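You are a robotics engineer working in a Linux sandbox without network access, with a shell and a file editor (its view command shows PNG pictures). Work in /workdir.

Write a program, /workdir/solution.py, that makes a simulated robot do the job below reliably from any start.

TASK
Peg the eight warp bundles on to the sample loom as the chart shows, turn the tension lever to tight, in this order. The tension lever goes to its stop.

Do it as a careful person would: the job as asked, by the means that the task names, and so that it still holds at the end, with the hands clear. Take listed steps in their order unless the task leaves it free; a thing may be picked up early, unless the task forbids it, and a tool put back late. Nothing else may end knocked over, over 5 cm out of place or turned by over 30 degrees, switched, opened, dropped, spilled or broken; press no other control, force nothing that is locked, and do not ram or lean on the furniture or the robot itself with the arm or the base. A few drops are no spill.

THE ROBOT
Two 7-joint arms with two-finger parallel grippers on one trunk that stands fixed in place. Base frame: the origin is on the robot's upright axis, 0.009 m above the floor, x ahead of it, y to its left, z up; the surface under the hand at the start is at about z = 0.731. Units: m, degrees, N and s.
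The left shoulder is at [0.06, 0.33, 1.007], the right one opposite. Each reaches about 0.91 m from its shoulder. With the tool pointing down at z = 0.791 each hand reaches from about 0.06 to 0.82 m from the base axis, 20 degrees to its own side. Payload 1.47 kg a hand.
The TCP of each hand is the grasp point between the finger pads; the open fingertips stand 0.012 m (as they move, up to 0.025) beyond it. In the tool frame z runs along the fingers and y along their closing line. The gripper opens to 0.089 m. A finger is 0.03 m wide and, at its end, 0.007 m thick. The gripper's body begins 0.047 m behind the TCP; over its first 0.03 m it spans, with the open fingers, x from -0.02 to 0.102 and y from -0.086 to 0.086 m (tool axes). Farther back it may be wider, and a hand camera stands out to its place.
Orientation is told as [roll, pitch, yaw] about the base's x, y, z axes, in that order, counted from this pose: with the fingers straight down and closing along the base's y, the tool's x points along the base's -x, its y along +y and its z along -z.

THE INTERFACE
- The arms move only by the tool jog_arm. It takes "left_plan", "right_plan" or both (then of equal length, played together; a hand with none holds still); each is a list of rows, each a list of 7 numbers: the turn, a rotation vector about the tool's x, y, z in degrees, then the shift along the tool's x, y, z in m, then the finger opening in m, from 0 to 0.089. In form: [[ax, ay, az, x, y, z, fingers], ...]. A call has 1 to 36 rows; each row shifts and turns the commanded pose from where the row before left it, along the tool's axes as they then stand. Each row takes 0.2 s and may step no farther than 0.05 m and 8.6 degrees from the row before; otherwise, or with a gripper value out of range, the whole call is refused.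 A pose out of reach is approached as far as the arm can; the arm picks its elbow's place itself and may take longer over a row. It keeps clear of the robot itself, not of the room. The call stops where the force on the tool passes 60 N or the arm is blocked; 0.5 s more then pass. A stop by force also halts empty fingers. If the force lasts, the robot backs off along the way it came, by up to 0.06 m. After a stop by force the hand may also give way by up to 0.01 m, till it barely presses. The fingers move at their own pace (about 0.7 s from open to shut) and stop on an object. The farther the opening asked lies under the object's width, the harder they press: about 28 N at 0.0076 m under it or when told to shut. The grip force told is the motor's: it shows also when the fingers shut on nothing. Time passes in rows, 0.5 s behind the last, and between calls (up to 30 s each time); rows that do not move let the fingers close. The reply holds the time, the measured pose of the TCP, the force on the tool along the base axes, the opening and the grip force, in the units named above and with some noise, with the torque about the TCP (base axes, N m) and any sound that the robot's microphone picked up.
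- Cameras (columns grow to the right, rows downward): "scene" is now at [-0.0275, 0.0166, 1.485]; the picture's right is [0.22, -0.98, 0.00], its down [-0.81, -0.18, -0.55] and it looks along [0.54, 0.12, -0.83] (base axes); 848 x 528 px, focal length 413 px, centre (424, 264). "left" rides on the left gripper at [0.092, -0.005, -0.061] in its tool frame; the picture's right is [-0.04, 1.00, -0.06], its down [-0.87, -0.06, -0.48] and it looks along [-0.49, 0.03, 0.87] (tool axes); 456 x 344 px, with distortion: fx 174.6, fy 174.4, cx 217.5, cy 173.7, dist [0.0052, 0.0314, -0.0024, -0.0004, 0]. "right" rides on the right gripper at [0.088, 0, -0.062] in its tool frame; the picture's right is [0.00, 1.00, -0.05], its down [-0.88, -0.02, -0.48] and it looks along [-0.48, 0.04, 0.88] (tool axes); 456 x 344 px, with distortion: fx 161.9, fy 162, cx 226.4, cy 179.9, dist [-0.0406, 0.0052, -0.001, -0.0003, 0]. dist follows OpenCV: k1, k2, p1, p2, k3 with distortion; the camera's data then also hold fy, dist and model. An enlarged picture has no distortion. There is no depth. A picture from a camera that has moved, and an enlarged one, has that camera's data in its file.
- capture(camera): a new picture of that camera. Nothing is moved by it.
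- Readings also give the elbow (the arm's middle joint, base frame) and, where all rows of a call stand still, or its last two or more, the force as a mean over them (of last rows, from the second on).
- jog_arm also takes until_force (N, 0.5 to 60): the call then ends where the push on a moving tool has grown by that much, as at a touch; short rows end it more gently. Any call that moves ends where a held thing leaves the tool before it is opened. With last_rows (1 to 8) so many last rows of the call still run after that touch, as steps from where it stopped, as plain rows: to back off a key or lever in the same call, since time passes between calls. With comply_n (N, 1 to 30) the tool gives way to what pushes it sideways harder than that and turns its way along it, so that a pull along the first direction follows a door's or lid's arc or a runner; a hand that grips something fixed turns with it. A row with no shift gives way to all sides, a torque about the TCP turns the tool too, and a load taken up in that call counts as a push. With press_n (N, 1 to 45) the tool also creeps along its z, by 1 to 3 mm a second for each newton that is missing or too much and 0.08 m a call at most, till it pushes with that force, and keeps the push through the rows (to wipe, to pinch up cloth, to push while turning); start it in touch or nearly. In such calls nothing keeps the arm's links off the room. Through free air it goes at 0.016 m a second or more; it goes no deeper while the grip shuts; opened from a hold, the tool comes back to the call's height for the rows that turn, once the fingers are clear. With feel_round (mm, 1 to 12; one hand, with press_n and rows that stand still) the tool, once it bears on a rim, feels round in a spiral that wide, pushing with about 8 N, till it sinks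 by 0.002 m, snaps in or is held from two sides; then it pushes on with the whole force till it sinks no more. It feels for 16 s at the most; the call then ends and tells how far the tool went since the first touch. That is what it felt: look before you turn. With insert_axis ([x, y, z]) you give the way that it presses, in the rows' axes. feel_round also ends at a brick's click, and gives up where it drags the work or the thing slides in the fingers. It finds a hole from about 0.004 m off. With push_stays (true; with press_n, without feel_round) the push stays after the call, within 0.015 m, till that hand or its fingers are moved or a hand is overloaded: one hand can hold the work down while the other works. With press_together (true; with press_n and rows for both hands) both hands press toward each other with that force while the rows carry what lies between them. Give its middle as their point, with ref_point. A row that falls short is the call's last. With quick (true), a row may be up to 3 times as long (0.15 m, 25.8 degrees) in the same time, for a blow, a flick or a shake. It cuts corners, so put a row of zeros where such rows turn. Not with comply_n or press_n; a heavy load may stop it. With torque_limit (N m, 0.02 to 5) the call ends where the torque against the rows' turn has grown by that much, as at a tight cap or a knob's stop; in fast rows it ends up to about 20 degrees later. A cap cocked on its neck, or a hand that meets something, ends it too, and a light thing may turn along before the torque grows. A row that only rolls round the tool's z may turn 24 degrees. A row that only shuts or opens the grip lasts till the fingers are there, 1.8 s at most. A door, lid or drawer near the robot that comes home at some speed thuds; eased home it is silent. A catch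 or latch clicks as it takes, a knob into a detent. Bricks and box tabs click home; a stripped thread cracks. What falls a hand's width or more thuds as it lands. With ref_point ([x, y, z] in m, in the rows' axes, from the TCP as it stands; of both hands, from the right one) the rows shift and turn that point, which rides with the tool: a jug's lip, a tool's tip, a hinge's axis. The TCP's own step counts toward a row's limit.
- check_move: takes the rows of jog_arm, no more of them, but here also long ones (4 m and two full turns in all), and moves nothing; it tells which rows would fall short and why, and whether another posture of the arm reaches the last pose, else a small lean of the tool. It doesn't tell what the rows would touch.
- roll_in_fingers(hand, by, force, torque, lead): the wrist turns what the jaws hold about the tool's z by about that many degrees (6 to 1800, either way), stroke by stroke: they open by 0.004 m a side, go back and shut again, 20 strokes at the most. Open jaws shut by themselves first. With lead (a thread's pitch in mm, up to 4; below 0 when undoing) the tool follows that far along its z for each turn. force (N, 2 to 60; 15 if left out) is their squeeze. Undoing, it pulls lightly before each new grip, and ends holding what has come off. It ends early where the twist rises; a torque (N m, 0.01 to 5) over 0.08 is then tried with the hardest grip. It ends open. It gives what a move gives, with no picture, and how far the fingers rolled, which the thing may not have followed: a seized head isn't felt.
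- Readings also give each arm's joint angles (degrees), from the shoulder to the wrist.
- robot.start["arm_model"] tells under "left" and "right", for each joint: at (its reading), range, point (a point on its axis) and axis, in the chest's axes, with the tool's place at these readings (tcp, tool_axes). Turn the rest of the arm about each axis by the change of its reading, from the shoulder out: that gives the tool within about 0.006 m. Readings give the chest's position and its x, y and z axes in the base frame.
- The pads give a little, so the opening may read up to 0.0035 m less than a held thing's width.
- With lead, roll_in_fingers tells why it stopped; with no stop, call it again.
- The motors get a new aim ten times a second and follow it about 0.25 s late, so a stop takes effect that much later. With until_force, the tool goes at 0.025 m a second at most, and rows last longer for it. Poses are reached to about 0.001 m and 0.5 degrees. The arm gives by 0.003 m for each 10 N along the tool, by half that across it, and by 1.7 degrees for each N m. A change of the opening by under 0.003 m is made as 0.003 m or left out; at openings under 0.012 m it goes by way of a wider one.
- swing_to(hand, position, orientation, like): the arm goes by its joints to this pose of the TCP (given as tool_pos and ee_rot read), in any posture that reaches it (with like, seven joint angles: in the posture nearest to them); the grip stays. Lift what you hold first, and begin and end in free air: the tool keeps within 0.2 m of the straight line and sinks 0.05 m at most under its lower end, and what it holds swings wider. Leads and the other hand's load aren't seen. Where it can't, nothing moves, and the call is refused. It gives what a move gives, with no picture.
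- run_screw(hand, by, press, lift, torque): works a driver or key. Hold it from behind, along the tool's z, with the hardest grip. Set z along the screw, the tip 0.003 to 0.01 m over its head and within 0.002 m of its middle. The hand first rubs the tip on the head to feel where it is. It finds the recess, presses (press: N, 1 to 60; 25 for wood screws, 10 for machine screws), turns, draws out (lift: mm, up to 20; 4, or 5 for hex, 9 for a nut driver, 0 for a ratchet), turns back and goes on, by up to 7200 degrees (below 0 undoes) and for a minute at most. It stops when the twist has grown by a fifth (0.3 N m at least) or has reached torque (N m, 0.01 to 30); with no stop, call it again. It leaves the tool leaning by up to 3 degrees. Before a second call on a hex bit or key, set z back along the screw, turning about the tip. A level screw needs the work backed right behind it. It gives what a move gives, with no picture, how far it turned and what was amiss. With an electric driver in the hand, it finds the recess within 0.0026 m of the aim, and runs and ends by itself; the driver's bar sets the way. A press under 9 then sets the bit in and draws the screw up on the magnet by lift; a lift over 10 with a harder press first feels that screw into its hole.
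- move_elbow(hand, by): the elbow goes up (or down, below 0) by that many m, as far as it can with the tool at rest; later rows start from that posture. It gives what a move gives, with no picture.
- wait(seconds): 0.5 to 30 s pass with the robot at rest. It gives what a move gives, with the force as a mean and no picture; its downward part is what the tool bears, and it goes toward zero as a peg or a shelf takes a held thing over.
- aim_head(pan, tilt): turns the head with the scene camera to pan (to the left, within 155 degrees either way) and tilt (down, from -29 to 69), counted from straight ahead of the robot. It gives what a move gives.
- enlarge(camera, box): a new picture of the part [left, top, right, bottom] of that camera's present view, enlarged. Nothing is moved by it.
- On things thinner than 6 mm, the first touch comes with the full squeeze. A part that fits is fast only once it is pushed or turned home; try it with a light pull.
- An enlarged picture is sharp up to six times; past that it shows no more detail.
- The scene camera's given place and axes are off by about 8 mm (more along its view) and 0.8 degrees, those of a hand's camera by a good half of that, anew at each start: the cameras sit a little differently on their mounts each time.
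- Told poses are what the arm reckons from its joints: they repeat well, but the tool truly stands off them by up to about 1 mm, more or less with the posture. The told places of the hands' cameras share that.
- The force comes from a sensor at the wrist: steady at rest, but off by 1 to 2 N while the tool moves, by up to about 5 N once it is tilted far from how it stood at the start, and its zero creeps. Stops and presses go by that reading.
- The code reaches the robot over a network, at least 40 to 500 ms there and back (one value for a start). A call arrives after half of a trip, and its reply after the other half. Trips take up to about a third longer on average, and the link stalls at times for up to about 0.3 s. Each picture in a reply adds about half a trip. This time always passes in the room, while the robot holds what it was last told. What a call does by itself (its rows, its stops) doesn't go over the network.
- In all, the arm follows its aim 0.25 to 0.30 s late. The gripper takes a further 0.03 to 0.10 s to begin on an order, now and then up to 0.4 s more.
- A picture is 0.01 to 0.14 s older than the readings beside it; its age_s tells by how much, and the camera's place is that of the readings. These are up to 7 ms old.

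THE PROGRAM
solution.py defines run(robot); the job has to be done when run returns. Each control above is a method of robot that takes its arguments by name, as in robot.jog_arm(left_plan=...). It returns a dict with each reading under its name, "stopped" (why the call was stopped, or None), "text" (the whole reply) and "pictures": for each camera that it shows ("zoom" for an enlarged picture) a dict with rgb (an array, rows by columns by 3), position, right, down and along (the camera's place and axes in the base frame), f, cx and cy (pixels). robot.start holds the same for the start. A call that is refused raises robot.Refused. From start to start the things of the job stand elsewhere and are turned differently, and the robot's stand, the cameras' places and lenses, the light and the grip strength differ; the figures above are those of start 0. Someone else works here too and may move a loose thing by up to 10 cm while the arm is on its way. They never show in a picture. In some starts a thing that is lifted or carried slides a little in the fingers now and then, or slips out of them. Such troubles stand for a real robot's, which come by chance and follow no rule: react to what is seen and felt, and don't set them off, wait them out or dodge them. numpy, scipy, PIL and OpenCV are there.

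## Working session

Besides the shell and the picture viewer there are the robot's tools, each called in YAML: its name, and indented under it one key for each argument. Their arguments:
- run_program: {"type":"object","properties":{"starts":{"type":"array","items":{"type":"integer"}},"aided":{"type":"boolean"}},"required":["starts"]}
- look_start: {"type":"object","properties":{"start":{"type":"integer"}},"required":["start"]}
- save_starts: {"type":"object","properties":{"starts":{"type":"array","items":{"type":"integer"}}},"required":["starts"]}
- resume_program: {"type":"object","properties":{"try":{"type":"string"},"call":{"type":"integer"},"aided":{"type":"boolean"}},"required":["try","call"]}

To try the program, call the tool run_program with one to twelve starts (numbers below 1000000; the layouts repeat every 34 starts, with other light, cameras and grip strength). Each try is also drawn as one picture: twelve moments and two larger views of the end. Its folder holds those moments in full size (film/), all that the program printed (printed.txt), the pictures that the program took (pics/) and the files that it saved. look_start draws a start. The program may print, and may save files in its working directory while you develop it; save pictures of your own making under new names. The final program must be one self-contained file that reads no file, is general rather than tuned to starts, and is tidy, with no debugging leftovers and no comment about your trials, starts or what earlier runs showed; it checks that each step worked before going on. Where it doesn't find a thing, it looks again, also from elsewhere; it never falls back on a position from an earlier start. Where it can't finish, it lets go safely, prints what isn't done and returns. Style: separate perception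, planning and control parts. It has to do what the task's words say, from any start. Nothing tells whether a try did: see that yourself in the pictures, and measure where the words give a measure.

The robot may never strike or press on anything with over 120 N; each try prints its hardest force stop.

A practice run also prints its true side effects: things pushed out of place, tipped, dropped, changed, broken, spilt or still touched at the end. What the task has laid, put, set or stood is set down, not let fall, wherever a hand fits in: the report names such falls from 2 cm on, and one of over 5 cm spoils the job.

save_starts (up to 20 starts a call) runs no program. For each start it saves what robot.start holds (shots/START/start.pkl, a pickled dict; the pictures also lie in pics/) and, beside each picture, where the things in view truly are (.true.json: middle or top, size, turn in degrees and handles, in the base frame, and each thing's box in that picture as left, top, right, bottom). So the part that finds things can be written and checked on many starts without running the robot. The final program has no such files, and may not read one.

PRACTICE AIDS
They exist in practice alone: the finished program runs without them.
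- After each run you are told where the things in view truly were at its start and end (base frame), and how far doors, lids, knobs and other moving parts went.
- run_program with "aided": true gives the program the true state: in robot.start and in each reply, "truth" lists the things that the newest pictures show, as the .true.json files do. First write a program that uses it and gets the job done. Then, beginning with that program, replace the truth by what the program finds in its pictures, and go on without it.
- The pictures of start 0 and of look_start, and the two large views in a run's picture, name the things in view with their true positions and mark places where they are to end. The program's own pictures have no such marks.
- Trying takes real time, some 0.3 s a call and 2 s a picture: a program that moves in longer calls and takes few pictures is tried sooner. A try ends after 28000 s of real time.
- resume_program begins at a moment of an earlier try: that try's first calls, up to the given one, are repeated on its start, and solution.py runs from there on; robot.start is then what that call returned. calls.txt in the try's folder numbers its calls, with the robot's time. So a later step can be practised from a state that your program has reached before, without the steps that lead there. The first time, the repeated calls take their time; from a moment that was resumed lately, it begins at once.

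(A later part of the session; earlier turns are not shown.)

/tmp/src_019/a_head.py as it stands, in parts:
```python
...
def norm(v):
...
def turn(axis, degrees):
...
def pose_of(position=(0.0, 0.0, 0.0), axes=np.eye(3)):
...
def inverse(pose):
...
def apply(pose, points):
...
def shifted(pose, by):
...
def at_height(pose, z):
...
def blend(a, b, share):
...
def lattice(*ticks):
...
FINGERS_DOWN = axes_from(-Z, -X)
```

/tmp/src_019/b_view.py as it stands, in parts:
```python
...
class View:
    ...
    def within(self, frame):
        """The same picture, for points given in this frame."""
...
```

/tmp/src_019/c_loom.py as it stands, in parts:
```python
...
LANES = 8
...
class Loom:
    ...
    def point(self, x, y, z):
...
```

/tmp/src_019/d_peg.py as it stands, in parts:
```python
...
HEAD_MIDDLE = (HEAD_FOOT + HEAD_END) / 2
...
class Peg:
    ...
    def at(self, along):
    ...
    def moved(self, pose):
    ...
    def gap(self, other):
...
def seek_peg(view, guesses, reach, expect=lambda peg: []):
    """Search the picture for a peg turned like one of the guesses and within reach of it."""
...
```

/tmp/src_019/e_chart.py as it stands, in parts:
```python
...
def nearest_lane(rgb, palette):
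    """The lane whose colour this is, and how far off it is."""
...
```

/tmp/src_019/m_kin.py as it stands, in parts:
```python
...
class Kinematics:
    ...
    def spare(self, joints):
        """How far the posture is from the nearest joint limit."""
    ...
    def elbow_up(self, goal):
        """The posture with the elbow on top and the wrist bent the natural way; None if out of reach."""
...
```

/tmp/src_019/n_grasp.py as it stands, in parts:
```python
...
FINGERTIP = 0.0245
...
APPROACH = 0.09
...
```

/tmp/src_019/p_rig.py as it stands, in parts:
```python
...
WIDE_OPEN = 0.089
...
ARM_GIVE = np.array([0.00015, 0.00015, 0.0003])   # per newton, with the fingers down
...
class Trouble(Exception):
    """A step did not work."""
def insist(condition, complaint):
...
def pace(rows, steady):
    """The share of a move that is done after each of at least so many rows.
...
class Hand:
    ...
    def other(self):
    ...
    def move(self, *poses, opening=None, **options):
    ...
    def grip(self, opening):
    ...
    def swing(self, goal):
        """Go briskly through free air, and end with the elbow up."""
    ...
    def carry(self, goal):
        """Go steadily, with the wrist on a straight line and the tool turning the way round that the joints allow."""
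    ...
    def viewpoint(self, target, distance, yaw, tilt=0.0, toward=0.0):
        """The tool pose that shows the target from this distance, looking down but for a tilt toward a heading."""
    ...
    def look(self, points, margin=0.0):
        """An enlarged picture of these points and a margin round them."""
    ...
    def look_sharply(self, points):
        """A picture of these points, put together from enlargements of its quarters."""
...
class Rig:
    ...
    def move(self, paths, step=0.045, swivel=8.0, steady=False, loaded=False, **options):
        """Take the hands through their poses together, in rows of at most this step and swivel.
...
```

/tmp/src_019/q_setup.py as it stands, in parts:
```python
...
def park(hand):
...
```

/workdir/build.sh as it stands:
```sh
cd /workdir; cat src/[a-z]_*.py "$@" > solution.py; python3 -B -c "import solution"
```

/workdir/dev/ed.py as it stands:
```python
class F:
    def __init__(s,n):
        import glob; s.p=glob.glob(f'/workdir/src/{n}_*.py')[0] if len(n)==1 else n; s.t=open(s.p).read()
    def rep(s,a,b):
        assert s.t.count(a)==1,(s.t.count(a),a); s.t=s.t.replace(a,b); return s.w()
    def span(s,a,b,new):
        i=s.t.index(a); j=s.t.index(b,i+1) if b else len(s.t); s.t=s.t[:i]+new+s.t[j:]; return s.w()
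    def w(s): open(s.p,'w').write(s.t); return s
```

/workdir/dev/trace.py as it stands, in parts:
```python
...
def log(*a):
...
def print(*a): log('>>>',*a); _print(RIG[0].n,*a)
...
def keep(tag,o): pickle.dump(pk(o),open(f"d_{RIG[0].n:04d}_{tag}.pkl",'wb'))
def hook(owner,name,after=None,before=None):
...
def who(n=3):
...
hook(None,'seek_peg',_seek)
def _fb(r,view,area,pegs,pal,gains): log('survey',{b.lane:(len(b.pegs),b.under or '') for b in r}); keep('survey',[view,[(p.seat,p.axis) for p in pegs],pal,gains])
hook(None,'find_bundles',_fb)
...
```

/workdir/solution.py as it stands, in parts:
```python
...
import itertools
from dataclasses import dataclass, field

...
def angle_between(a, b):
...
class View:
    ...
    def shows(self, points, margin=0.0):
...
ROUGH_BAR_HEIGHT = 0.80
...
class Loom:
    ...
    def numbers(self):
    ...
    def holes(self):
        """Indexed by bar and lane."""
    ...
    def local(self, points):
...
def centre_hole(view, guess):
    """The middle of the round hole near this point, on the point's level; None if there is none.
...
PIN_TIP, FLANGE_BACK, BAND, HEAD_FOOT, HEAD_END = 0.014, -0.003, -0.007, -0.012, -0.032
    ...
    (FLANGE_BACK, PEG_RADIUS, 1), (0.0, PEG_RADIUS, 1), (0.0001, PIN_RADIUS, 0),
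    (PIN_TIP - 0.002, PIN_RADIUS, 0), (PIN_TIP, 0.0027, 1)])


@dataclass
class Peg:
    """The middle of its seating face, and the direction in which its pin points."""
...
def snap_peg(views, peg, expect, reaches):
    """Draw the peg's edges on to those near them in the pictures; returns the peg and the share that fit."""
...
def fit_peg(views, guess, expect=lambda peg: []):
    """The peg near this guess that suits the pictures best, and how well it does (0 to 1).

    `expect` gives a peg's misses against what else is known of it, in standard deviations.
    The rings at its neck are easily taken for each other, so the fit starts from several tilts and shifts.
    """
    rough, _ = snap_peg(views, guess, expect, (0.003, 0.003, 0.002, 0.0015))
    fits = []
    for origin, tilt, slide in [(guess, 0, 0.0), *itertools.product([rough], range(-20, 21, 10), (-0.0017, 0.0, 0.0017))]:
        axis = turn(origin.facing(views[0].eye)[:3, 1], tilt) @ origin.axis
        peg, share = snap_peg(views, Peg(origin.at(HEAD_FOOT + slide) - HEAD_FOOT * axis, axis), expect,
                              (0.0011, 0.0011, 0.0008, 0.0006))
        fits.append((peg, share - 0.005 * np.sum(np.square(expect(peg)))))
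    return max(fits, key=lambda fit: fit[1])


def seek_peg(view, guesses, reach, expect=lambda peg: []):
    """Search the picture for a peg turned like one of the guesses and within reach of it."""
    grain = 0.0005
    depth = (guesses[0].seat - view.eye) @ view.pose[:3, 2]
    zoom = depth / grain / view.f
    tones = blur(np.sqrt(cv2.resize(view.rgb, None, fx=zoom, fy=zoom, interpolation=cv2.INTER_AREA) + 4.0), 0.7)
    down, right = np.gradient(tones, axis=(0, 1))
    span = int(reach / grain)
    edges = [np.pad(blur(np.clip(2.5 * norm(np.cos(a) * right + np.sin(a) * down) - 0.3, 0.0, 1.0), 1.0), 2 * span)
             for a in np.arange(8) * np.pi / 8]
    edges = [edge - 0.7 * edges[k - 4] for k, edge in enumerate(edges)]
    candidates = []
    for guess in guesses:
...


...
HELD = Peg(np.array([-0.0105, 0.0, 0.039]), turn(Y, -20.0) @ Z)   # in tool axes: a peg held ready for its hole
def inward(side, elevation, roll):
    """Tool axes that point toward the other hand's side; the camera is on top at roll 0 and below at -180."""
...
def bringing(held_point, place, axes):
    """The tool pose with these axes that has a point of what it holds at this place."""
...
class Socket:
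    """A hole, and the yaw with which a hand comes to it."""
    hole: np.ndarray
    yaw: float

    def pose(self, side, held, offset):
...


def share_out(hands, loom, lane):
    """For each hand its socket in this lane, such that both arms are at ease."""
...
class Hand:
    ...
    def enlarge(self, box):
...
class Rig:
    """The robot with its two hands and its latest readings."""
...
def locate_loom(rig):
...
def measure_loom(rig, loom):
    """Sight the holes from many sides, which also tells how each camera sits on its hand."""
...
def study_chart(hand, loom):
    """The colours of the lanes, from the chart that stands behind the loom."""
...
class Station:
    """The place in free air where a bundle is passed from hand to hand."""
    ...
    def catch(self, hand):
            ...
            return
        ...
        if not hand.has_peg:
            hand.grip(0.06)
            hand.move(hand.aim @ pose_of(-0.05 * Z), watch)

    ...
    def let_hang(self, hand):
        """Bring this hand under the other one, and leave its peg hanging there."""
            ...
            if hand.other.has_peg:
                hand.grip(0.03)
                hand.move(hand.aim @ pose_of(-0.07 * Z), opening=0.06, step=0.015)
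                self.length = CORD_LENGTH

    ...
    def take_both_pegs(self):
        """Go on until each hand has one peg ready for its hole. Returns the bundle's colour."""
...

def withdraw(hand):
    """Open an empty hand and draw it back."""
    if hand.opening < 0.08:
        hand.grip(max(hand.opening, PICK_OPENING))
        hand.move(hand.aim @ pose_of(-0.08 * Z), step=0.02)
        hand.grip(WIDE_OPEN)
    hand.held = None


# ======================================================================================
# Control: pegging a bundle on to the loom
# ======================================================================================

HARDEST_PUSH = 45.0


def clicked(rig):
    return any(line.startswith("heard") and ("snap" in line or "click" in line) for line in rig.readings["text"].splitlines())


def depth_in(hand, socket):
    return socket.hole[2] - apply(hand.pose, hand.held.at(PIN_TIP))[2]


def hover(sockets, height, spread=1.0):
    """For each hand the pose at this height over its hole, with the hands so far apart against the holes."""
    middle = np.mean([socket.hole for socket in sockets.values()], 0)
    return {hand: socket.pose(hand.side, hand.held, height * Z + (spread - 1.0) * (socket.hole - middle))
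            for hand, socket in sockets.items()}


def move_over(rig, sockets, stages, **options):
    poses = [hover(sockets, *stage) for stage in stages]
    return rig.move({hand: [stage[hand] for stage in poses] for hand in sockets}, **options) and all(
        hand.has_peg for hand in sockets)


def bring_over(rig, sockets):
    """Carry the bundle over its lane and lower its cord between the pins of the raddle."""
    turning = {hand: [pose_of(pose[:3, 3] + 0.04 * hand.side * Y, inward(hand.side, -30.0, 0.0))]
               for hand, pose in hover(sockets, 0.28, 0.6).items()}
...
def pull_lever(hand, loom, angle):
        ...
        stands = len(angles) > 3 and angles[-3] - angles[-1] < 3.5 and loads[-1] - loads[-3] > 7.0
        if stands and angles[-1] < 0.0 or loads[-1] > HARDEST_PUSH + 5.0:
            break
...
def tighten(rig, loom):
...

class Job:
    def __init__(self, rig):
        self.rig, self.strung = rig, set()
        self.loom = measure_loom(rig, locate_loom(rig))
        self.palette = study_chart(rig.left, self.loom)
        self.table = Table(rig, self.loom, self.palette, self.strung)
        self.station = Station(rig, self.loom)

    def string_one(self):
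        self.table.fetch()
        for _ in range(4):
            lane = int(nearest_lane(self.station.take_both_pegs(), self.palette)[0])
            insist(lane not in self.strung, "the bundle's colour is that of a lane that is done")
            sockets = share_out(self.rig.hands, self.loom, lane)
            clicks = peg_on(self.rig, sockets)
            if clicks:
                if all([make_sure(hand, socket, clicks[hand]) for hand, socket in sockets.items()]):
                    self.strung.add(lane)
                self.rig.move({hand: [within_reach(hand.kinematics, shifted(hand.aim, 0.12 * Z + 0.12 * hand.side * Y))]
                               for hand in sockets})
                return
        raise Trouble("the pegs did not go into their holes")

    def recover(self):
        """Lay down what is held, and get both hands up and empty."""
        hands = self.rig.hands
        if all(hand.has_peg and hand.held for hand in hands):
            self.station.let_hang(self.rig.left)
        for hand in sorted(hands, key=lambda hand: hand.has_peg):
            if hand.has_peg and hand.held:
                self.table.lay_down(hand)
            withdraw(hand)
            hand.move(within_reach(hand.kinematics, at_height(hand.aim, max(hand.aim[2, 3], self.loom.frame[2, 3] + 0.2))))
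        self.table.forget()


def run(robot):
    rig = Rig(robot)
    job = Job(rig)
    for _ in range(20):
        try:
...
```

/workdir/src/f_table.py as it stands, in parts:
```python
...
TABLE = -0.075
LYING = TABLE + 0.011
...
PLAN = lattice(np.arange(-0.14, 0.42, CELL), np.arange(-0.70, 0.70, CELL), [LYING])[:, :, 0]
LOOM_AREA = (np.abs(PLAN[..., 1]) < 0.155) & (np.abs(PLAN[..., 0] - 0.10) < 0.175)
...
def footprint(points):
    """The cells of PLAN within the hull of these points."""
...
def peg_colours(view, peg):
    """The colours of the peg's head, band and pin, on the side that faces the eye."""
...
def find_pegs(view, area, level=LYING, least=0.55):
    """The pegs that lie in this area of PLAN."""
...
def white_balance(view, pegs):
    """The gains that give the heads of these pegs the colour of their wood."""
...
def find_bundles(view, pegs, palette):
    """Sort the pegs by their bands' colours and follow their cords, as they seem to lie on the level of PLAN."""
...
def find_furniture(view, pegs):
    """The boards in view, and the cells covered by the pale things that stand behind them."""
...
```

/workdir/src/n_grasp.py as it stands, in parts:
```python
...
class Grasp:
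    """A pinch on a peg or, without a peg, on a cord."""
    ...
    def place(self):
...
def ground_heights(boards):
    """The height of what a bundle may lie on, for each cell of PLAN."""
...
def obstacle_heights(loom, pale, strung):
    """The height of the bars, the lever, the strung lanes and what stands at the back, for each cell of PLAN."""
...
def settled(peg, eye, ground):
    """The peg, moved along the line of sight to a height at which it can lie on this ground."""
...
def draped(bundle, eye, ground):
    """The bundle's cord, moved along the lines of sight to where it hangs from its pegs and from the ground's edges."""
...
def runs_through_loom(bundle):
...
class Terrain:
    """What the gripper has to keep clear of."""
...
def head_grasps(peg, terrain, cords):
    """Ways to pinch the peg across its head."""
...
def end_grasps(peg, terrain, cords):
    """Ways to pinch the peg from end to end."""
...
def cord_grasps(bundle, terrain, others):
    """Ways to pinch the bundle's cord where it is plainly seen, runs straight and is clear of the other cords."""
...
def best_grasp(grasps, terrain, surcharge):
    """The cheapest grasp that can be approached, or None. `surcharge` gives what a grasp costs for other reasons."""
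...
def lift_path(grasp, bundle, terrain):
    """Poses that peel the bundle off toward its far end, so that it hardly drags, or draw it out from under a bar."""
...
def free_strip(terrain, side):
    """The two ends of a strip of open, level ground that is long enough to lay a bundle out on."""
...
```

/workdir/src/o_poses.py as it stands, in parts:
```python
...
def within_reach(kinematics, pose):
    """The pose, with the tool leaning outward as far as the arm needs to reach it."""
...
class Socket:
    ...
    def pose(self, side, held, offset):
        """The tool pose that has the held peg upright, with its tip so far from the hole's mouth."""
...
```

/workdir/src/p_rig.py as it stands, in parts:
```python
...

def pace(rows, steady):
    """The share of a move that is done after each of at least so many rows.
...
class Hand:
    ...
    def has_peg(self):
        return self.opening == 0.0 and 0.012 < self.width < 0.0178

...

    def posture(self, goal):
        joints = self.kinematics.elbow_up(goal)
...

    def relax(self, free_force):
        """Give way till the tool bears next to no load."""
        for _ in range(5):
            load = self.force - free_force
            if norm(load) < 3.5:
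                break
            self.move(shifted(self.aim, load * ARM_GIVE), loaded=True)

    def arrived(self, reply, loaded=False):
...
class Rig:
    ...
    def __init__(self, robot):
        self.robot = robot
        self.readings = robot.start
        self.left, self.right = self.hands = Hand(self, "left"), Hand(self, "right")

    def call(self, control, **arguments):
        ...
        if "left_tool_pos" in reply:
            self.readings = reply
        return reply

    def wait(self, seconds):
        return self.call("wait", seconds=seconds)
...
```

View /tmp/m.png

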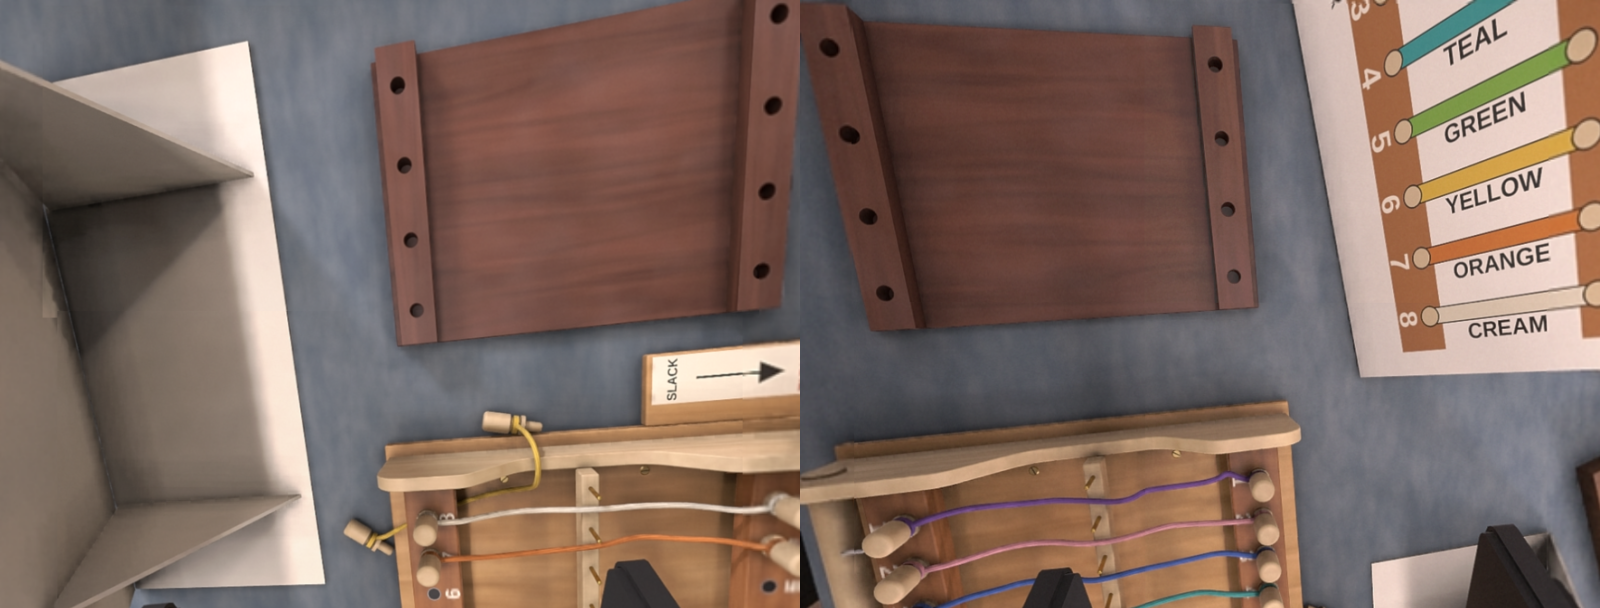

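```bash
cd /workdir && cat > src/r_fetch.py <<'E'
# ======================================================================================
# Control: fetching bundles from the table
# ======================================================================================

# In the loom's frame: x and y looked at, half the width seen, distance, tilt, heading of the tilt.
LOOKOUTS = ((0.12, -0.35, 0.27, 0.44, 0, 0), (0.12, 0.35, 0.27, 0.44, 0, 0), (0.12, 0.01, 0.22, 0.42, 0, 0),
            (0.14, -0.01, 0.17, 0.33, 30, 0), (0.25, -0.22, 0.22, 0.40, 8, 0), (0.25, 0.22, 0.22, 0.42, 8, 0),
            (-0.02, -0.20, 0.20, 0.36, 15, 45), (-0.02, 0.20, 0.20, 0.36, 15, -45),
            (0.12, -0.55, 0.25, 0.42, 10, -90), (0.12, 0.55, 0.25, 0.42, 25, 90))
CARRY_HEIGHT = 0.36


class Table:
    """Finds the loose bundles, lifts the one that comes off most easily, and lays bundles down."""

    def __init__(self, rig, loom, palette, strung):
        self.rig, self.loom, self.palette, self.strung = rig, loom, palette, strung
        self.boards, self.pale = {}, np.zeros(PLAN.shape[:2], bool)
        self.sightings = {}
        self.failures = []

    def hand_for(self, y):
        return self.rig.left if y > 0.0 else self.rig.right

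    @property
    def bundles(self):
        return sum(self.sightings.values(), [])

    def cords(self, but_lane=None):
        return np.vstack([np.empty((0, 3))] + [bundle.cord[bundle.shows] for bundle in self.bundles if bundle.lane != but_lane])

    def terrain(self, but_peg=None, but_cord=None):
        heights = np.maximum(ground_heights(self.boards.values()), obstacle_heights(self.loom, self.pale, self.strung))
        pegs = [peg for bundle in self.bundles for peg in bundle.pegs if not but_peg or peg.gap(but_peg) > 0.012]
        return Terrain(heights, pegs, self.cords(but_cord))

    def forget(self, lane=None):
        """Drop what was seen along with this lane's bundle, or everything."""
        self.sightings = {lookout: bundles for lookout, bundles in self.sightings.items()
                          if lane is not None and all(bundle.lane != lane for bundle in bundles)}

    def look_out(self, hand, x, y, half, distance, tilt=0, toward=0):
        """A view of this part of the table and the pegs that lie there."""
        loom = self.loom
        goal = within_reach(hand.kinematics, hand.viewpoint(loom.point(x, y, LYING), distance,
                                                            loom.yaw - 90.0 * hand.side, tilt, loom.yaw + toward))
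        if hand.has_peg:
            hand.carry(goal)
        else:
            hand.swing(goal)
            hand.grip(WIDE_OPEN)
        corners = lattice([x - half, x + half], [y - half, y + half], [LYING]).reshape(-1, 3)
        view = hand.look_sharply(apply(loom.frame, corners)).within(loom.frame)
        pegs = find_pegs(view, footprint(corners) & (~LOOM_AREA | (abs(y) < 0.1)))
        if pegs:
            hand.gains = white_balance(view, pegs)
        return view, pegs

    def survey(self, lookout):
        hand = self.hand_for(lookout[1])
        park(hand.other)
        view, pegs = self.look_out(hand, *lookout)
        boards, pale = find_furniture(view, pegs)
        for frame, size in boards:
            self.boards.setdefault(frame[1, 3] > 0.0, (frame, size))
        self.pale |= pale
        bundles, ground = find_bundles(view, pegs, self.palette / hand.gains), ground_heights(self.boards.values())
        for bundle in bundles:
            bundle.pegs = [settled(peg, view.eye, ground) for peg in bundle.pegs]
            bundle.cord = draped(bundle, view.eye, ground)
        self.sightings[lookout] = [bundle for bundle in bundles if bundle.lane not in self.strung]

    def surcharge(self, grasp):
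        """What a grasp costs for straining the arm, and for being like those that have failed."""
        kinematics = self.hand_for(grasp.place[1]).kinematics
        for back in (APPROACH, 0.0):
            joints = kinematics.elbow_up(self.loom.frame @ grasp.pose @ pose_of(-back * Z))
            if joints is None or min(kinematics.spare(joints), joints[3] - 10.0) < 12.0:
                return np.inf
        return abs(joints[6] - 60.0) / 500.0 + 2.0 * sum(map(grasp.is_like, self.failures))

    def best_on_peg(self, peg, allowed=lambda grasp: True):
        terrain, cords = self.terrain(but_peg=peg), self.cords()
        grasps = head_grasps(peg, terrain, cords) + end_grasps(peg, terrain, cords)
        return best_grasp(filter(allowed, grasps), terrain, self.surcharge)

    def best_on_cord(self, bundle):
        terrain = self.terrain(but_cord=bundle.lane)
        return best_grasp(cord_grasps(bundle, terrain, self.cords(bundle.lane)), terrain, self.surcharge)

    def choices(self):
        """The ways to take a bundle, each with its rank: first comes what lies in the loom, last what lies under others."""
        choices = []
        for bundle in self.bundles:
            for grasp in filter(None, [*map(self.best_on_peg, bundle.pegs), self.best_on_cord(bundle)]):
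                x, y, _ = grasp.place
                urgency = runs_through_loom(bundle) * (8.0 - 20.0 * abs(x - RADDLE))
                choices.append((grasp.cost + 4.0 * len(bundle.under) + np.sign(y) - urgency, grasp, bundle))
        return choices

    def choose(self):
        """Look beside the loom, into it if a bundle may lie there, and farther if none can be taken; then choose one."""
        for lookout in LOOKOUTS[:4]:
            all_seen = len({bundle.lane for bundle in self.bundles} | self.strung) == LANES
            if lookout not in self.sightings and (not all_seen or any(map(runs_through_loom, self.bundles))):
                self.survey(lookout)
        choices = self.choices()
        for lookout in LOOKOUTS:
            if lookout not in self.sightings and all(grasp.cost > 7.0 for _, grasp, _ in choices):
                self.survey(lookout)
                choices = self.choices()
        insist(choices, "no bundle is to be seen that can be taken")
        return min(choices, key=lambda choice: choice[0])[1:]

    def look_again(self, hand, grasp):
        """The grasp, suited to where its peg is seen from close by."""
        def level(peg):
            return [(peg.at(HEAD_MIDDLE) - grasp.place)[2] / 0.003, peg.axis[2] / 0.15]

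        view = hand.look(apply(self.loom.frame, grasp.peg.ends), 0.025).within(self.loom.frame)
        peg, share = seek_peg(view, [grasp.peg], 0.012, level)
        peg = settled(peg, view.eye, ground_heights(self.boards.values()))
        insist(share > 0.4 and peg.gap(grasp.peg) < 0.012, "the peg is no longer where it was seen")
        return (self.best_on_peg(peg, lambda other: other.pose[:3, 0] @ grasp.pose[:3, 0] > 0.6)
                or Grasp(shifted(grasp.pose, (peg.at(HEAD_MIDDLE) - grasp.place) * (X + Y)), grasp.opening, peg, grasp.cost))

    def pinch(self, hand, grasp):
        """Close the fingers on a peg or cord; returns the grasp as it was made."""
        frame = self.loom.frame
        ready = frame @ grasp.pose @ pose_of(-APPROACH * Z)
        above = within_reach(hand.kinematics, at_height(ready, frame[2, 3] + 0.18))
        park(hand.other)
        hand.opening = grasp.opening
        insist(hand.carry(above) and hand.move(ready, step=0.025), "the hand was stopped above the bundle")
        if grasp.peg:
            grasp = self.look_again(hand, grasp)
        goal = frame @ grasp.pose
        hand.move(goal @ pose_of(-(APPROACH - 0.01) * Z), opening=grasp.opening)
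        free_force = hand.force
        insist(hand.move(goal @ pose_of(-0.012 * Z), step=0.005, until_force=6.0), "the fingers met something on their way down")
        hand.feel_toward(shifted(goal, -(0.001 if grasp.peg else 0.005) * Z), 0.0035, free_force, 4.0)
        hand.relax(free_force)
        hand.grip(0.0)
        hand.relax(free_force)
        hand.held = grasp.peg and grasp.peg.moved(inverse(hand.pose) @ frame)
        if not (hand.has_peg if grasp.peg else 0.0005 < hand.width < 0.009):
            hand.let_go(grasp.opening)
            raise Trouble("the fingers did not get hold")
        return grasp

    def lift(self, hand, grasp, bundle):
        path = [within_reach(hand.kinematics, self.loom.frame @ pose) for pose in lift_path(grasp, bundle, self.terrain())]
        start = hand.pose
        if not hand.move(*path, step=0.005, until_force=9.0) and hand.width > 0.0005:
            hand.move(path[0], step=0.02)
            hand.move(start, step=0.005, until_force=5.0)
            hand.let_go(grasp.opening)
            raise Trouble("the bundle is caught on something")
        high = within_reach(hand.kinematics, at_height(hand.aim, self.loom.frame[2, 3] + CARRY_HEIGHT))
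        insist(hand.width > 0.0005 and hand.move(high, step=0.025, steady=True), "the bundle slipped as it was lifted")

    def hangs_alone(self, hand, bundle):
        """Whether the bundles that the lifted one touched still have their pegs on the table."""
        near = [other for other in self.bundles
                if other.lane != bundle.lane and cKDTree(other.cord).query(bundle.cord)[0].min() < 0.012]
        if not near:
            return True
        x, y, _ = np.vstack([other.cord for other in [bundle, *near]]).mean(0)
        view, pegs = self.look_out(hand, x, y, 0.28, 0.52)
        lanes = [nearest_lane(peg_colours(view, peg)[1], self.palette / hand.gains)[0] for peg in pegs]
        return all(lanes.count(other.lane) >= len(other.pegs) for other in near)

    def fetch(self):
        """Lift a bundle by one peg. One that is had by its cord, or takes another along, is first laid on open ground."""
        for _ in range(8):
            grasp, bundle = self.choose()
            hand = self.hand_for(grasp.place[1])
            self.failures.append(grasp)
            grasp = self.pinch(hand, grasp)
            self.lift(hand, grasp, bundle)
            if grasp.peg and self.hangs_alone(hand, bundle):
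                self.failures.pop()
                self.forget(bundle.lane)
                return
            self.lay_down(hand)
            self.forget()
        raise Trouble("no bundle could be lifted by itself")

    def lay_down(self, hand):
        """Lay out the bundle that hangs from this hand on open ground, drawing it along so that its pegs lie flat."""
        first, last = free_strip(self.terrain(), hand.side)
        axes = turn(Z, -60.0 * hand.side) @ FINGERS_DOWN
        high, *sinking, down, clear = (
            within_reach(hand.kinematics, self.loom.frame @ pose_of(first + share * (last - first) + height * Z, axes))
            for share, height in ((0.0, CARRY_HEIGHT - TABLE), (0.0, 0.28 if hand.held else 0.2), (0.7, 0.07), (1.0, 0.07),
                                  (1.0, FINGERTIP + 0.003), (1.0, 0.25)))
        hand.carry(high)
        hand.move(*sinking, step=0.015)
        hand.move(down, step=0.005, until_force=4.0)
        hand.let_go(hand.width + 0.02)
        hand.move(sinking[-1], clear, step=0.02)


E
python3 - <<'E'
exec(open('dev/ed.py').read())
f=F('p')
f.rep("return self.opening == 0.0 and 0.012 < self.width < 0.0178",
      '''"""Whether the fingers are shut on a peg, across it or from end to end."""
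        return self.held is not None and (0.012 < self.width < 0.0178 or 0.040 < self.width < 0.051)''')
f.rep('''    def posture(self, goal):''','''    def let_go(self, opening):
        self.held = None
        self.grip(opening)

    def posture(self, goal):''')
f.rep('''    def relax(self, free_force):
        """Give way till the tool bears next to no load."""
        for _ in range(5):
            load = self.force - free_force
            if norm(load) < 3.5:
                break
            self.move(shifted(self.aim, load * ARM_GIVE), loaded=True)
''','''    def feel_toward(self, goal, step, free_force, most):
        """Go toward the goal in single short steps till the load passes the most; returns whether it did."""
        origin = self.aim
        for share in pace(norm(goal[:3, 3] - origin[:3, 3]) / step, steady=False):
            self.move(blend(origin, goal, share), loaded=True)
            if norm(self.force - free_force) > most:
                return True
        return False

    def relax(self, free_force):
        """Give way till the tool bears next to no load."""
        for _ in range(5):
            load = self.force - free_force
            if norm(load) < 3.5:
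                break
            self.move(shifted(self.aim, load * ARM_GIVE), loaded=True)
''')
f.rep('''        self.readings = robot.start
        self.left''','''        self.readings, self.clicks = robot.start, 0
        self.left''')
f.rep('''            self.readings = reply
''','''            self.readings = reply
        self.clicks += any(line.startswith("heard") and ("snap" in line or "click" in line)
                           for line in reply["text"].splitlines())
''')
E
grep -h "heard" runs/019_start*/log.txt | sed 's/.*! \([a-z_]*\) .*\(heard[^]]*\)\].*/\1 \2/' | sed 's/[0-9.]* s//' | sort | uniq -c | sort -rn | head -20; grep -h "enter " runs/019_start[0-3]/log.txt | grep -v '!' | head -30
```

```text
    164 push_home heard:nap'
      9 enter heard:nap'
      2 relax heard:nap'
      1 peg_on heard: pop'
[86 t=179] enter left True [ 0.4 -0.7 -3.9] [ 0.7 -2.   2.4]
[89 t=183] enter right True [ 0.7 -0.8 -4.9] [1.4 0.8 2.4]
[180 t=346] enter left True [-0.4 -1.4 -4.2] [ 0.2 -1.3  1.3]
[188 t=370] enter right True [ -0.2  -2.7 -11.7] [ 4.7 -0.6  1.5]
[352 t=622] enter left True [ 0.2 -6.3 -4.6] [ 0.5  0.3 -0.1]
[355 t=628] enter right True [ 0.3 -0.2 -8.3] [0.2 0.3 0.5]
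[483 t=845] enter left True [ 0.2 -0.7 -4.2] [-0.5 -1.2  3. ]
[486 t=849] enter right True [ 0.3 -0.6 -4.3] [1.  0.9 0.2]
[585 t=1013] enter left True [ 0.8 -0.6 -5. ] [ 1.6 -0.9  2.3]
[586 t=1015] enter right True [ 0.3 -0.2 -4.3] [ 0.4  1.1 -2.5]
[841 t=1455] enter left True [ 0.6 -0.7 -4.9] [ 2.  -0.8  1.1]
[848 t=1479] enter right True [  0.1  -4.  -11. ] [0.4 2.3 2.5]
[996 t=1724] enter left True [ 0.4 -1.2 -3.7] [ 2.1 -1.7  1.5]
[999 t=1730] enter right True [ 0.5  0.8 -8.3] [ 0.5 -0.5  0.5]
[161 t=338] enter left True [ 0.7 -1.  -5.1] [ 1.5 -1.   1.9]
[163 t=341] enter right True [ 0.   0.1 -4.4] [-1.9  0.6  2.6]
[263 t=538] enter left True [ 1.3 -0.8 -3.8] [ 0.6 -1.4  2.6]
[264 t=540] enter right True [ 0.3  0.5 -6.6] [0.3 0.1 3.3]
[357 t=714] enter left True [ 0.3 -0.7 -4.9] [ 0.5 -1.7  2.2]
[359 t=717] enter right True [ 0.3  0.1 -4.4] [-0.1  0.2  3.2]
[479 t=911] enter left True [ 0.5  0.1 -4.9] [ 0.5 -1.   3.3]
[480 t=913] enter right True [ 0.3 -0.3 -5.9] [ 0.7 -2.1  2.7]
[597 t=1131] enter left True [ 0.2 -0.6 -6. ] [-0.7 -0.7  2.7]
[599 t=1134] enter right True [ 0.5  0.1 -4.7] [ 0.2 -0.3  2.6]
[729 t=1380] enter left True [ 0.7  0.1 -5. ] [0.1 0.  2.6]
[731 t=1382] enter right True [ 0.3  0.2 -4.5] [ 0.6 -0.5  3.2]
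[839 t=1599] enter left True [ 0.  -0.3 -4.9] [-0.8 -0.4  2.5]
[841 t=1602] enter right True [ 0.1  0.4 -3.8] [-0.1 -0.1  3. ]
[86 t=165] enter left True [ 0.  -1.4 -5.5] [ 0.5 -2.   2. ]
[88 t=168] enter right True [ 0.1 -0.9 -5.9] [ 1.2 -0.2  1.9]
```

```bash
cd /workdir && python3 - <<'E'
exec(open('dev/ed.py').read())
F('p').rep("return self.held is not None and (0.012 < self.width < 0.0178 or 0.040 < self.width < 0.051)",
           "return bool(self.held) and self.opening == 0.0 and (0.012 < self.width < 0.0178 or 0.040 < self.width < 0.051)")
f=F('d')
f.rep('''def seek_peg(''','''def refit_held(view, held):
    """A peg in the fingers as the hand's own camera shows it, which tells little along the peg's axis."""
    def as_known(peg):
        return [*(peg.axis - held.axis) / 0.03, (peg.seat - held.seat) @ held.axis / 0.001]

    shifts = lattice(np.arange(-0.006, 0.0061, 0.0008), [-0.0007, 0.0007], [0.0]).reshape(-1, 3)
    peg, share = max((snap_peg([view], held.moved(pose_of(shift)), as_known, FINE_REACHES) for shift in shifts),
                     key=lambda fit: fit[1])
    return peg if share > 0.4 else held


def seek_peg(''')
f.rep('''        peg, share = snap_peg(views, Peg(origin.at(HEAD_FOOT + slide) - HEAD_FOOT * axis, axis), expect,
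                              (0.0011, 0.0011, 0.0008, 0.0006))''','''        peg, share = snap_peg(views, Peg(origin.at(HEAD_FOOT + slide) - HEAD_FOOT * axis, axis), expect, FINE_REACHES)''')
f.rep("snap_peg(views, guess, expect, (0.003, 0.003, 0.002, 0.0015))","snap_peg(views, guess, expect, ROUGH_REACHES)")
f.rep('''(PIN_TIP, 0.0027, 1)])
''','''(PIN_TIP, 0.0027, 1)])

# How far from a peg's edges those of a picture are looked for, round by round.
ROUGH_REACHES, FINE_REACHES = (0.003, 0.003, 0.002, 0.0015), (0.0011, 0.0011, 0.0008, 0.0006)
''')
f=F('s')
f.rep('''            hand.grip(0.06)
            hand.move(hand.aim @ pose_of(-0.05 * Z), watch)''','''            hand.let_go(0.06)
            hand.move(hand.aim @ pose_of(-0.05 * Z), watch)''')
f.rep('''                hand.grip(0.03)
''','''                hand.let_go(hand.width + 0.014)
''')
f.span('def withdraw(hand):',None,'''def withdraw(hand):
    """Draw back an empty hand that is still at its work."""
    if hand.opening < 0.08:
        hand.let_go(hand.opening or min(hand.width + 0.014, WIDE_OPEN))
        hand.move(hand.aim @ pose_of(-0.08 * Z), step=0.02)


# ======================================================================================
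# Control: pegging a bundle on to the loom
# ======================================================================================

HARDEST_PUSH = 48.0


def depth_in(hand, socket):
    return socket.hole[2] - apply(hand.pose, hand.held.at(PIN_TIP))[2]


def hover(sockets, height, spread=1.0):
    """For each hand the pose at this height over its hole, with the hands so far apart against the holes."""
    middle = np.mean([socket.hole for socket in sockets.values()], 0)
    return {hand: socket.pose(hand.side, hand.held, height * Z + (spread - 1.0) * (socket.hole - middle))
            for hand, socket in sockets.items()}


def move_over(rig, sockets, stages, **options):
    poses = [hover(sockets, *stage) for stage in stages]
    return (rig.move({hand: [stage[hand] for stage in poses] for hand in sockets}, **options)
            and all(hand.has_peg for hand in sockets))


def bring_over(rig, sockets):
    """Carry the bundle over its lane, lower its cord between the pins of the raddle, and aim each pin at its hole."""
    turning = {hand: [pose_of(pose[:3, 3] + 0.04 * hand.side * Y, inward(hand.side, -30.0, 0.0))]
               for hand, pose in hover(sockets, 0.28, 0.6).items()}
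    if not (rig.move(turning, step=0.035) and move_over(rig, sockets, [(0.15, 0.7), (0.11, 0.7)], step=0.03)
            and move_over(rig, sockets, [(0.09, 0.9), (0.06, 1.03), (0.035, 1.03)], step=0.005, until_force=7.0)):
        return False
    for hand, socket in sockets.items():
        view = hand.look([socket.hole, *hand.held.moved(hand.pose).ends], 0.012)
        hand.held, hole = refit_held(view.within(hand.pose), hand.held), centre_hole(view, socket.hole)
        if hole is not None:
            socket.hole = hole
    return move_over(rig, sockets, [(0.006, 1.03), (0.004, 1.0)], step=0.01)


def push_down(hand, free_force, most, way):
    """Push in short steps, giving way sideways, till a click, this load or the end of this way; then take the load off."""
    clicks, lowest = hand.rig.clicks, hand.pose[2, 3] - way
    for _ in range(25):
        load = hand.force - free_force
        if hand.rig.clicks > clicks or load[2] > most or hand.pose[2, 3] < lowest:
            break
        yielding = np.clip(0.5 * ARM_GIVE * (X + Y) * load, -0.0005, 0.0005)
        hand.move(shifted(hand.aim, yielding - 0.002 * Z), loaded=True)
    hand.relax(free_force)
    return hand.rig.clicks > clicks


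def enter(hand, socket, free_force):
    """Slide the pin into the mouth of its hole, trying round about if it meets the rim. Returns whether it is in."""
    around = [turn(Z, socket.yaw + way) @ (0.003 * X) for way in (90, -90, 30, -150, 150, -30)]
    for offset in [0 * X, *around]:
        hand.move(*(socket.pose(hand.side, hand.held, offset + height * Z) for height in (0.004, -0.002)), loaded=True)
        socket.has_clicked = push_down(hand, free_force, 5.0, 0.005)
        if depth_in(hand, socket) > 0.003 or not hand.has_peg:
            return hand.has_peg
        hand.move(shifted(hand.aim, 0.006 * Z))
    return False


def peg_on(rig, sockets):
    """Push both pegs in and let go of them; but lift both clear again if one does not enter. Returns whether they are in."""
    if bring_over(rig, sockets):
        free_forces = {hand: hand.force for hand in sockets}
        if all(enter(hand, socket, free_forces[hand]) for hand, socket in sockets.items()):
            for hand, socket in sockets.items():
                socket.has_clicked = socket.has_clicked or push_down(hand, free_forces[hand], HARDEST_PUSH, PIN_TIP)
            for hand in sockets:
                hand.opening, hand.held = 0.03, None
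            rig.move({hand: [hand.aim] for hand in sockets})
            rig.move({hand: [shifted(hand.aim, 0.06 * Z)] for hand in sockets}, step=0.02)
            return True
    middle = np.mean([hand.aim[:3, 3] for hand in sockets], 0)
    rig.move({hand: [shifted(hand.aim, 0.03 * Z), shifted(hand.aim, 0.1 * Z + 0.3 * (middle - hand.aim[:3, 3]))]
              for hand in sockets}, step=0.015)
    return False


def press_home(hand, socket):
    """Press on the peg's head with the shut fingers. Returns whether it clicked."""
    def tips_at(height):
        axes = turn(Z, socket.yaw) @ inward(hand.side, -80.0, 0.0)
        return bringing(FINGERTIP * Z, socket.hole + (height - HEAD_END) * Z, axes)

    hand.move(tips_at(0.04), opening=0.0, step=0.015)
    free_force = hand.force
    hand.move(tips_at(PIN_TIP), step=0.005, until_force=6.0)
    has_clicked = push_down(hand, free_force, HARDEST_PUSH, hand.pose[2, 3] - tips_at(-0.003)[2, 3])
    hand.move(tips_at(0.04), step=0.02)
    hand.grip(0.03)
    return has_clicked


def make_sure(hand, socket):
    """Whether the peg is home in the end; it is pressed again unless it has clicked and is seen to sit."""
    def sits():
        return is_seated(hand.look(Peg(socket.hole, -Z).ends, 0.02), socket.hole)

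    return socket.has_clicked and sits() or press_home(hand, socket) or socket.has_clicked or sits()


''')
F('d').rep('''def seek_peg(''','''def is_seated(view, hole):
    """Whether a peg is seen to stand right down in this hole."""
    def upright(peg):
        return [*(peg.seat - hole)[:2] / 0.0005, *peg.axis[:2] / 0.03]

    peg, share = max((fit_peg([view], Peg(hole + gap * Z, -Z), upright) for gap in (0.0, 0.005)), key=lambda fit: fit[1])
    return share > 0.4 and peg.seat[2] - hole[2] < 0.004


def seek_peg(''')
F('o').rep('''    """A hole, and the yaw with which a hand comes to it."""
    hole: np.ndarray
    yaw: float
''','''    """A hole, the yaw with which a hand comes to it, and whether a peg was heard to go home in it."""
    hole: np.ndarray
    yaw: float
    has_clicked: bool = False
''')
F('a').rep("dataclass, field","dataclass")
f=F('t')
f.rep("loads[-1] > HARDEST_PUSH + 5.0","loads[-1] > HARDEST_PUSH")
f.span('class Job:',None,'''class Job:
    """What is known and what is done so far."""

    def __init__(self, rig):
        self.rig, self.strung, self.is_tight = rig, set(), False
        self.loom = self.palette = self.table = self.station = None

    def next_step(self):
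        if self.table is None:
            self.look_round()
        elif len(self.strung) < LANES:
            self.string_one()
        else:
            tighten(self.rig, self.loom)
            self.is_tight = True

    def look_round(self):
        self.loom = measure_loom(self.rig, locate_loom(self.rig))
        self.palette = study_chart(self.rig.left, self.loom)
        self.table = Table(self.rig, self.loom, self.palette, self.strung)
        self.station = Station(self.rig, self.loom)

    def string_one(self):
        self.table.fetch()
        for _ in range(4):
            lane = int(nearest_lane(self.station.take_both_pegs(), self.palette)[0])
            insist(lane not in self.strung, "the bundle's colour is that of a lane that is done")
            sockets = share_out(self.rig.hands, self.loom, lane)
            if peg_on(self.rig, sockets):
                are_home = [make_sure(hand, socket) for hand, socket in sockets.items()]
                self.rig.move({hand: [within_reach(hand.kinematics, shifted(hand.aim, 0.12 * (Z + hand.side * Y)))]
                               for hand in sockets})
                insist(all(are_home), f"a peg of lane {lane + 1} is not home")
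                self.strung.add(lane)
                return
        raise Trouble("the pegs did not go into their holes")

    def free_hands(self):
        """Lay down what is held, and get both hands up and empty."""
        if all(hand.has_peg for hand in self.rig.hands):
            self.station.let_hang(self.rig.left)
        for hand in sorted(self.rig.hands, key=lambda hand: hand.has_peg):
            if hand.has_peg:
                park(hand.other)
                self.table.lay_down(hand)
            withdraw(hand)
            hand.move(within_reach(hand.kinematics, at_height(hand.aim, max(hand.aim[2, 3], ROUGH_BAR_HEIGHT + 0.22))))
        if self.table:
            self.table.forget()

    def report(self):
        lanes = [str(lane + 1) for lane in range(LANES) if lane not in self.strung]
        if lanes:
            print(f"Not done: lanes {', '.join(lanes)} are not pegged on.")
        print("All bundles are pegged on and the lever is at tight." if self.is_tight else "Not done: the lever is not at tight.")


def attempt(action, *arguments):
    """Whether the action worked; if not, the reason is printed."""
    try:
        action(*arguments)
    except Trouble as trouble:
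        print(f"Setback: {trouble}.")
        return False
    return True


def run(robot):
    job, setbacks = Job(Rig(robot)), 0
    while not job.is_tight and setbacks < MOST_SETBACKS:
        setbacks = 0 if attempt(job.next_step) else setbacks + 1
        if setbacks:
            attempt(job.free_hands)
    for hand in job.rig.hands:
        attempt(park, hand)
    job.report()
''')
f.rep('''class Job:
''','''MOST_SETBACKS = 8   # in a row


class Job:
''')
f=F('/workdir/dev/trace.py')
f.span("def _fb(",None,'''def _fb(r,view,pegs,pal): log('survey',{b.lane:(len(b.pegs),int(b.shows.sum()),b.under or '') for b in r}); keep('survey',[view,[(p.seat,p.axis) for p in pegs],pal,np.ones(3)])
hook(None,'find_bundles',_fb)
def _kind(g): return 'CORD' if not g.peg else 'END' if g.opening>0.04 else 'head'
hook(Table,'choose',lambda r,t:log('CHOOSE lane',r[1].lane,_kind(r[0]),round(r[0].cost,2),r[0].pose[:3,3],r[0].pose[:3,2].round(2)))
def _la(r,t,h,g): log('  again',_kind(r),round(r.cost,2),r.pose[:3,3],r.pose[:3,2].round(2))
hook(Table,'look_again',_la)
hook(Hand,'feel_toward',lambda r,h,goal,step,f,most:log('  felt',r,((h.pose[:3,3]-goal[:3,3])*1000).round(1),h.force-f))
hook(Hand,'let_go',before=lambda h,o:who() in ('pinch','lift','catch') and (log('  LET GO',who(),h.width,h.force),keep('view_fail',h.enlarge([0,0,456,344]))))
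hook(Table,'pinch',lambda r,t,h,*a:log('pinched',h.width,h.held and h.held.at(HEAD_MIDDLE),h.force))
hook(Table,'hangs_alone',lambda r,t,h,b:r or log('HOOKED'))
hook(Table,'look_out',lambda r,t,h,*a:h.has_peg and (log('  hook check',len(r[1])),keep('view_hook',r[0])))
hook(Table,'lay_down',lambda r,t,h:log('laid down',t.loom.local(h.pose[:3,3])))
hook(Station,'catch',lambda r,s,h:log('catch',h.name,h.width,'length',round(s.length,3),h.joints.round()))
hook(Station,'let_hang',lambda r,s,h:log('let_hang',h.name,h.width))
hook(Station,'inspect',lambda r,s:log('inspect',r,[h.held and (round(angle_between(h.held.axis,HELD.axis)),((h.held.at(HEAD_MIDDLE)-HELD.at(HEAD_MIDDLE))*1000).round(1)) for h in s.rig.hands]))
hook(None,'share_out',lambda r,hands,loom,lane:log('LANE',lane,[(h.name,loom.local(s.hole)[0].round(2),round(s.yaw-loom.yaw)) for h,s in r.items()]))
hook(None,'enter',lambda r,h,s,f:log('enter',h.name,r,((apply(h.pose,h.held.at(PIN_TIP))-s.hole)*1000).round(1),h.force-f))
hook(None,'is_seated',lambda r,v,h:log('seated' if r else 'NOT SEATED'))
hook(None,'press_home',lambda r,h,s:log('PRESS',h.name,r))
hook(None,'refit_held',lambda r,v,h:log('refit','FAILED' if r is h else ((r.seat-h.seat)*1000).round(1)))
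def _look(r,h,*a):
    w=who()
    if w in ('bring_over','sits'): keep('view_'+w,[r,h.pose,h.held and [h.held.seat,h.held.axis],a[0]])
hook(Hand,'look',_look)
def _ch(r,v,g):
    if who()=='bring_over': log('hole',None if r is None else ((r-g)*1000).round(1))
hook(None,'centre_hole',_ch)
hook(Hand,'relax',before=lambda h,f:who()=='push_down' and log('  push',h.name,(h.force-f).round(),'z',round(h.pose[2,3]*1000,1),'clicks',h.rig.clicks))
hook(None,'lever_angle',lambda r,v:(log('lever',r),keep('lever',v)))
hook(None,'pull_lever',lambda r,*a:log('stop at',r))
hook(None,'measure_loom',lambda r,rig,l:(log('loom',r.numbers()),keep('loom',[r.numbers(),[h.correction for h in rig.hands]])))
''')
E
sh build.sh dev/trace.py; cat dev/lg.sh; python3 -m pyflakes solution.py 2>&1 | head
```

```text
#!/bin/bash
# compact log
f=$1/log.txt; [ -f $f ] || f=$1/printed.txt
sed -e 's/the force on the tool changed by as much as was asked; the commanded pose now lies on the row.s line, as far along as the tool got/FORCE/; s/; the commanded pose is now the measured one//; s/jog_arm //; s/array//g; s/np.float64//g; s/stopped in //; s/  */ /g' $f
python3.13: No module named pyflakes
```

```bash
cd /workdir && python3 - <<'E'
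exec(open('dev/ed.py').read())
f=F('t'); i=f.t.index('def attempt('); j=f.t.index('def run(robot)'); att=f.t[i:j]; f.rep(att,'')
F('p').rep('def pace(',att+'def pace(')
f=F('r'); f.t=f.t.replace("self.survey(lookout)","attempt(self.survey, lookout)"); f.w()
f.rep('''        hand = self.hand_for(lookout[1])
''','''        hand, self.sightings[lookout] = self.hand_for(lookout[1]), []
''')
F('q').rep('''        hand.swing(goal)


def locate''','''        hand.swing(goal)
    if hand.opening < 0.08 and not hand.has_peg:
        hand.let_go(WIDE_OPEN)


def locate''')
E
sh build.sh dev/trace.py
```

```text
(no output)
```

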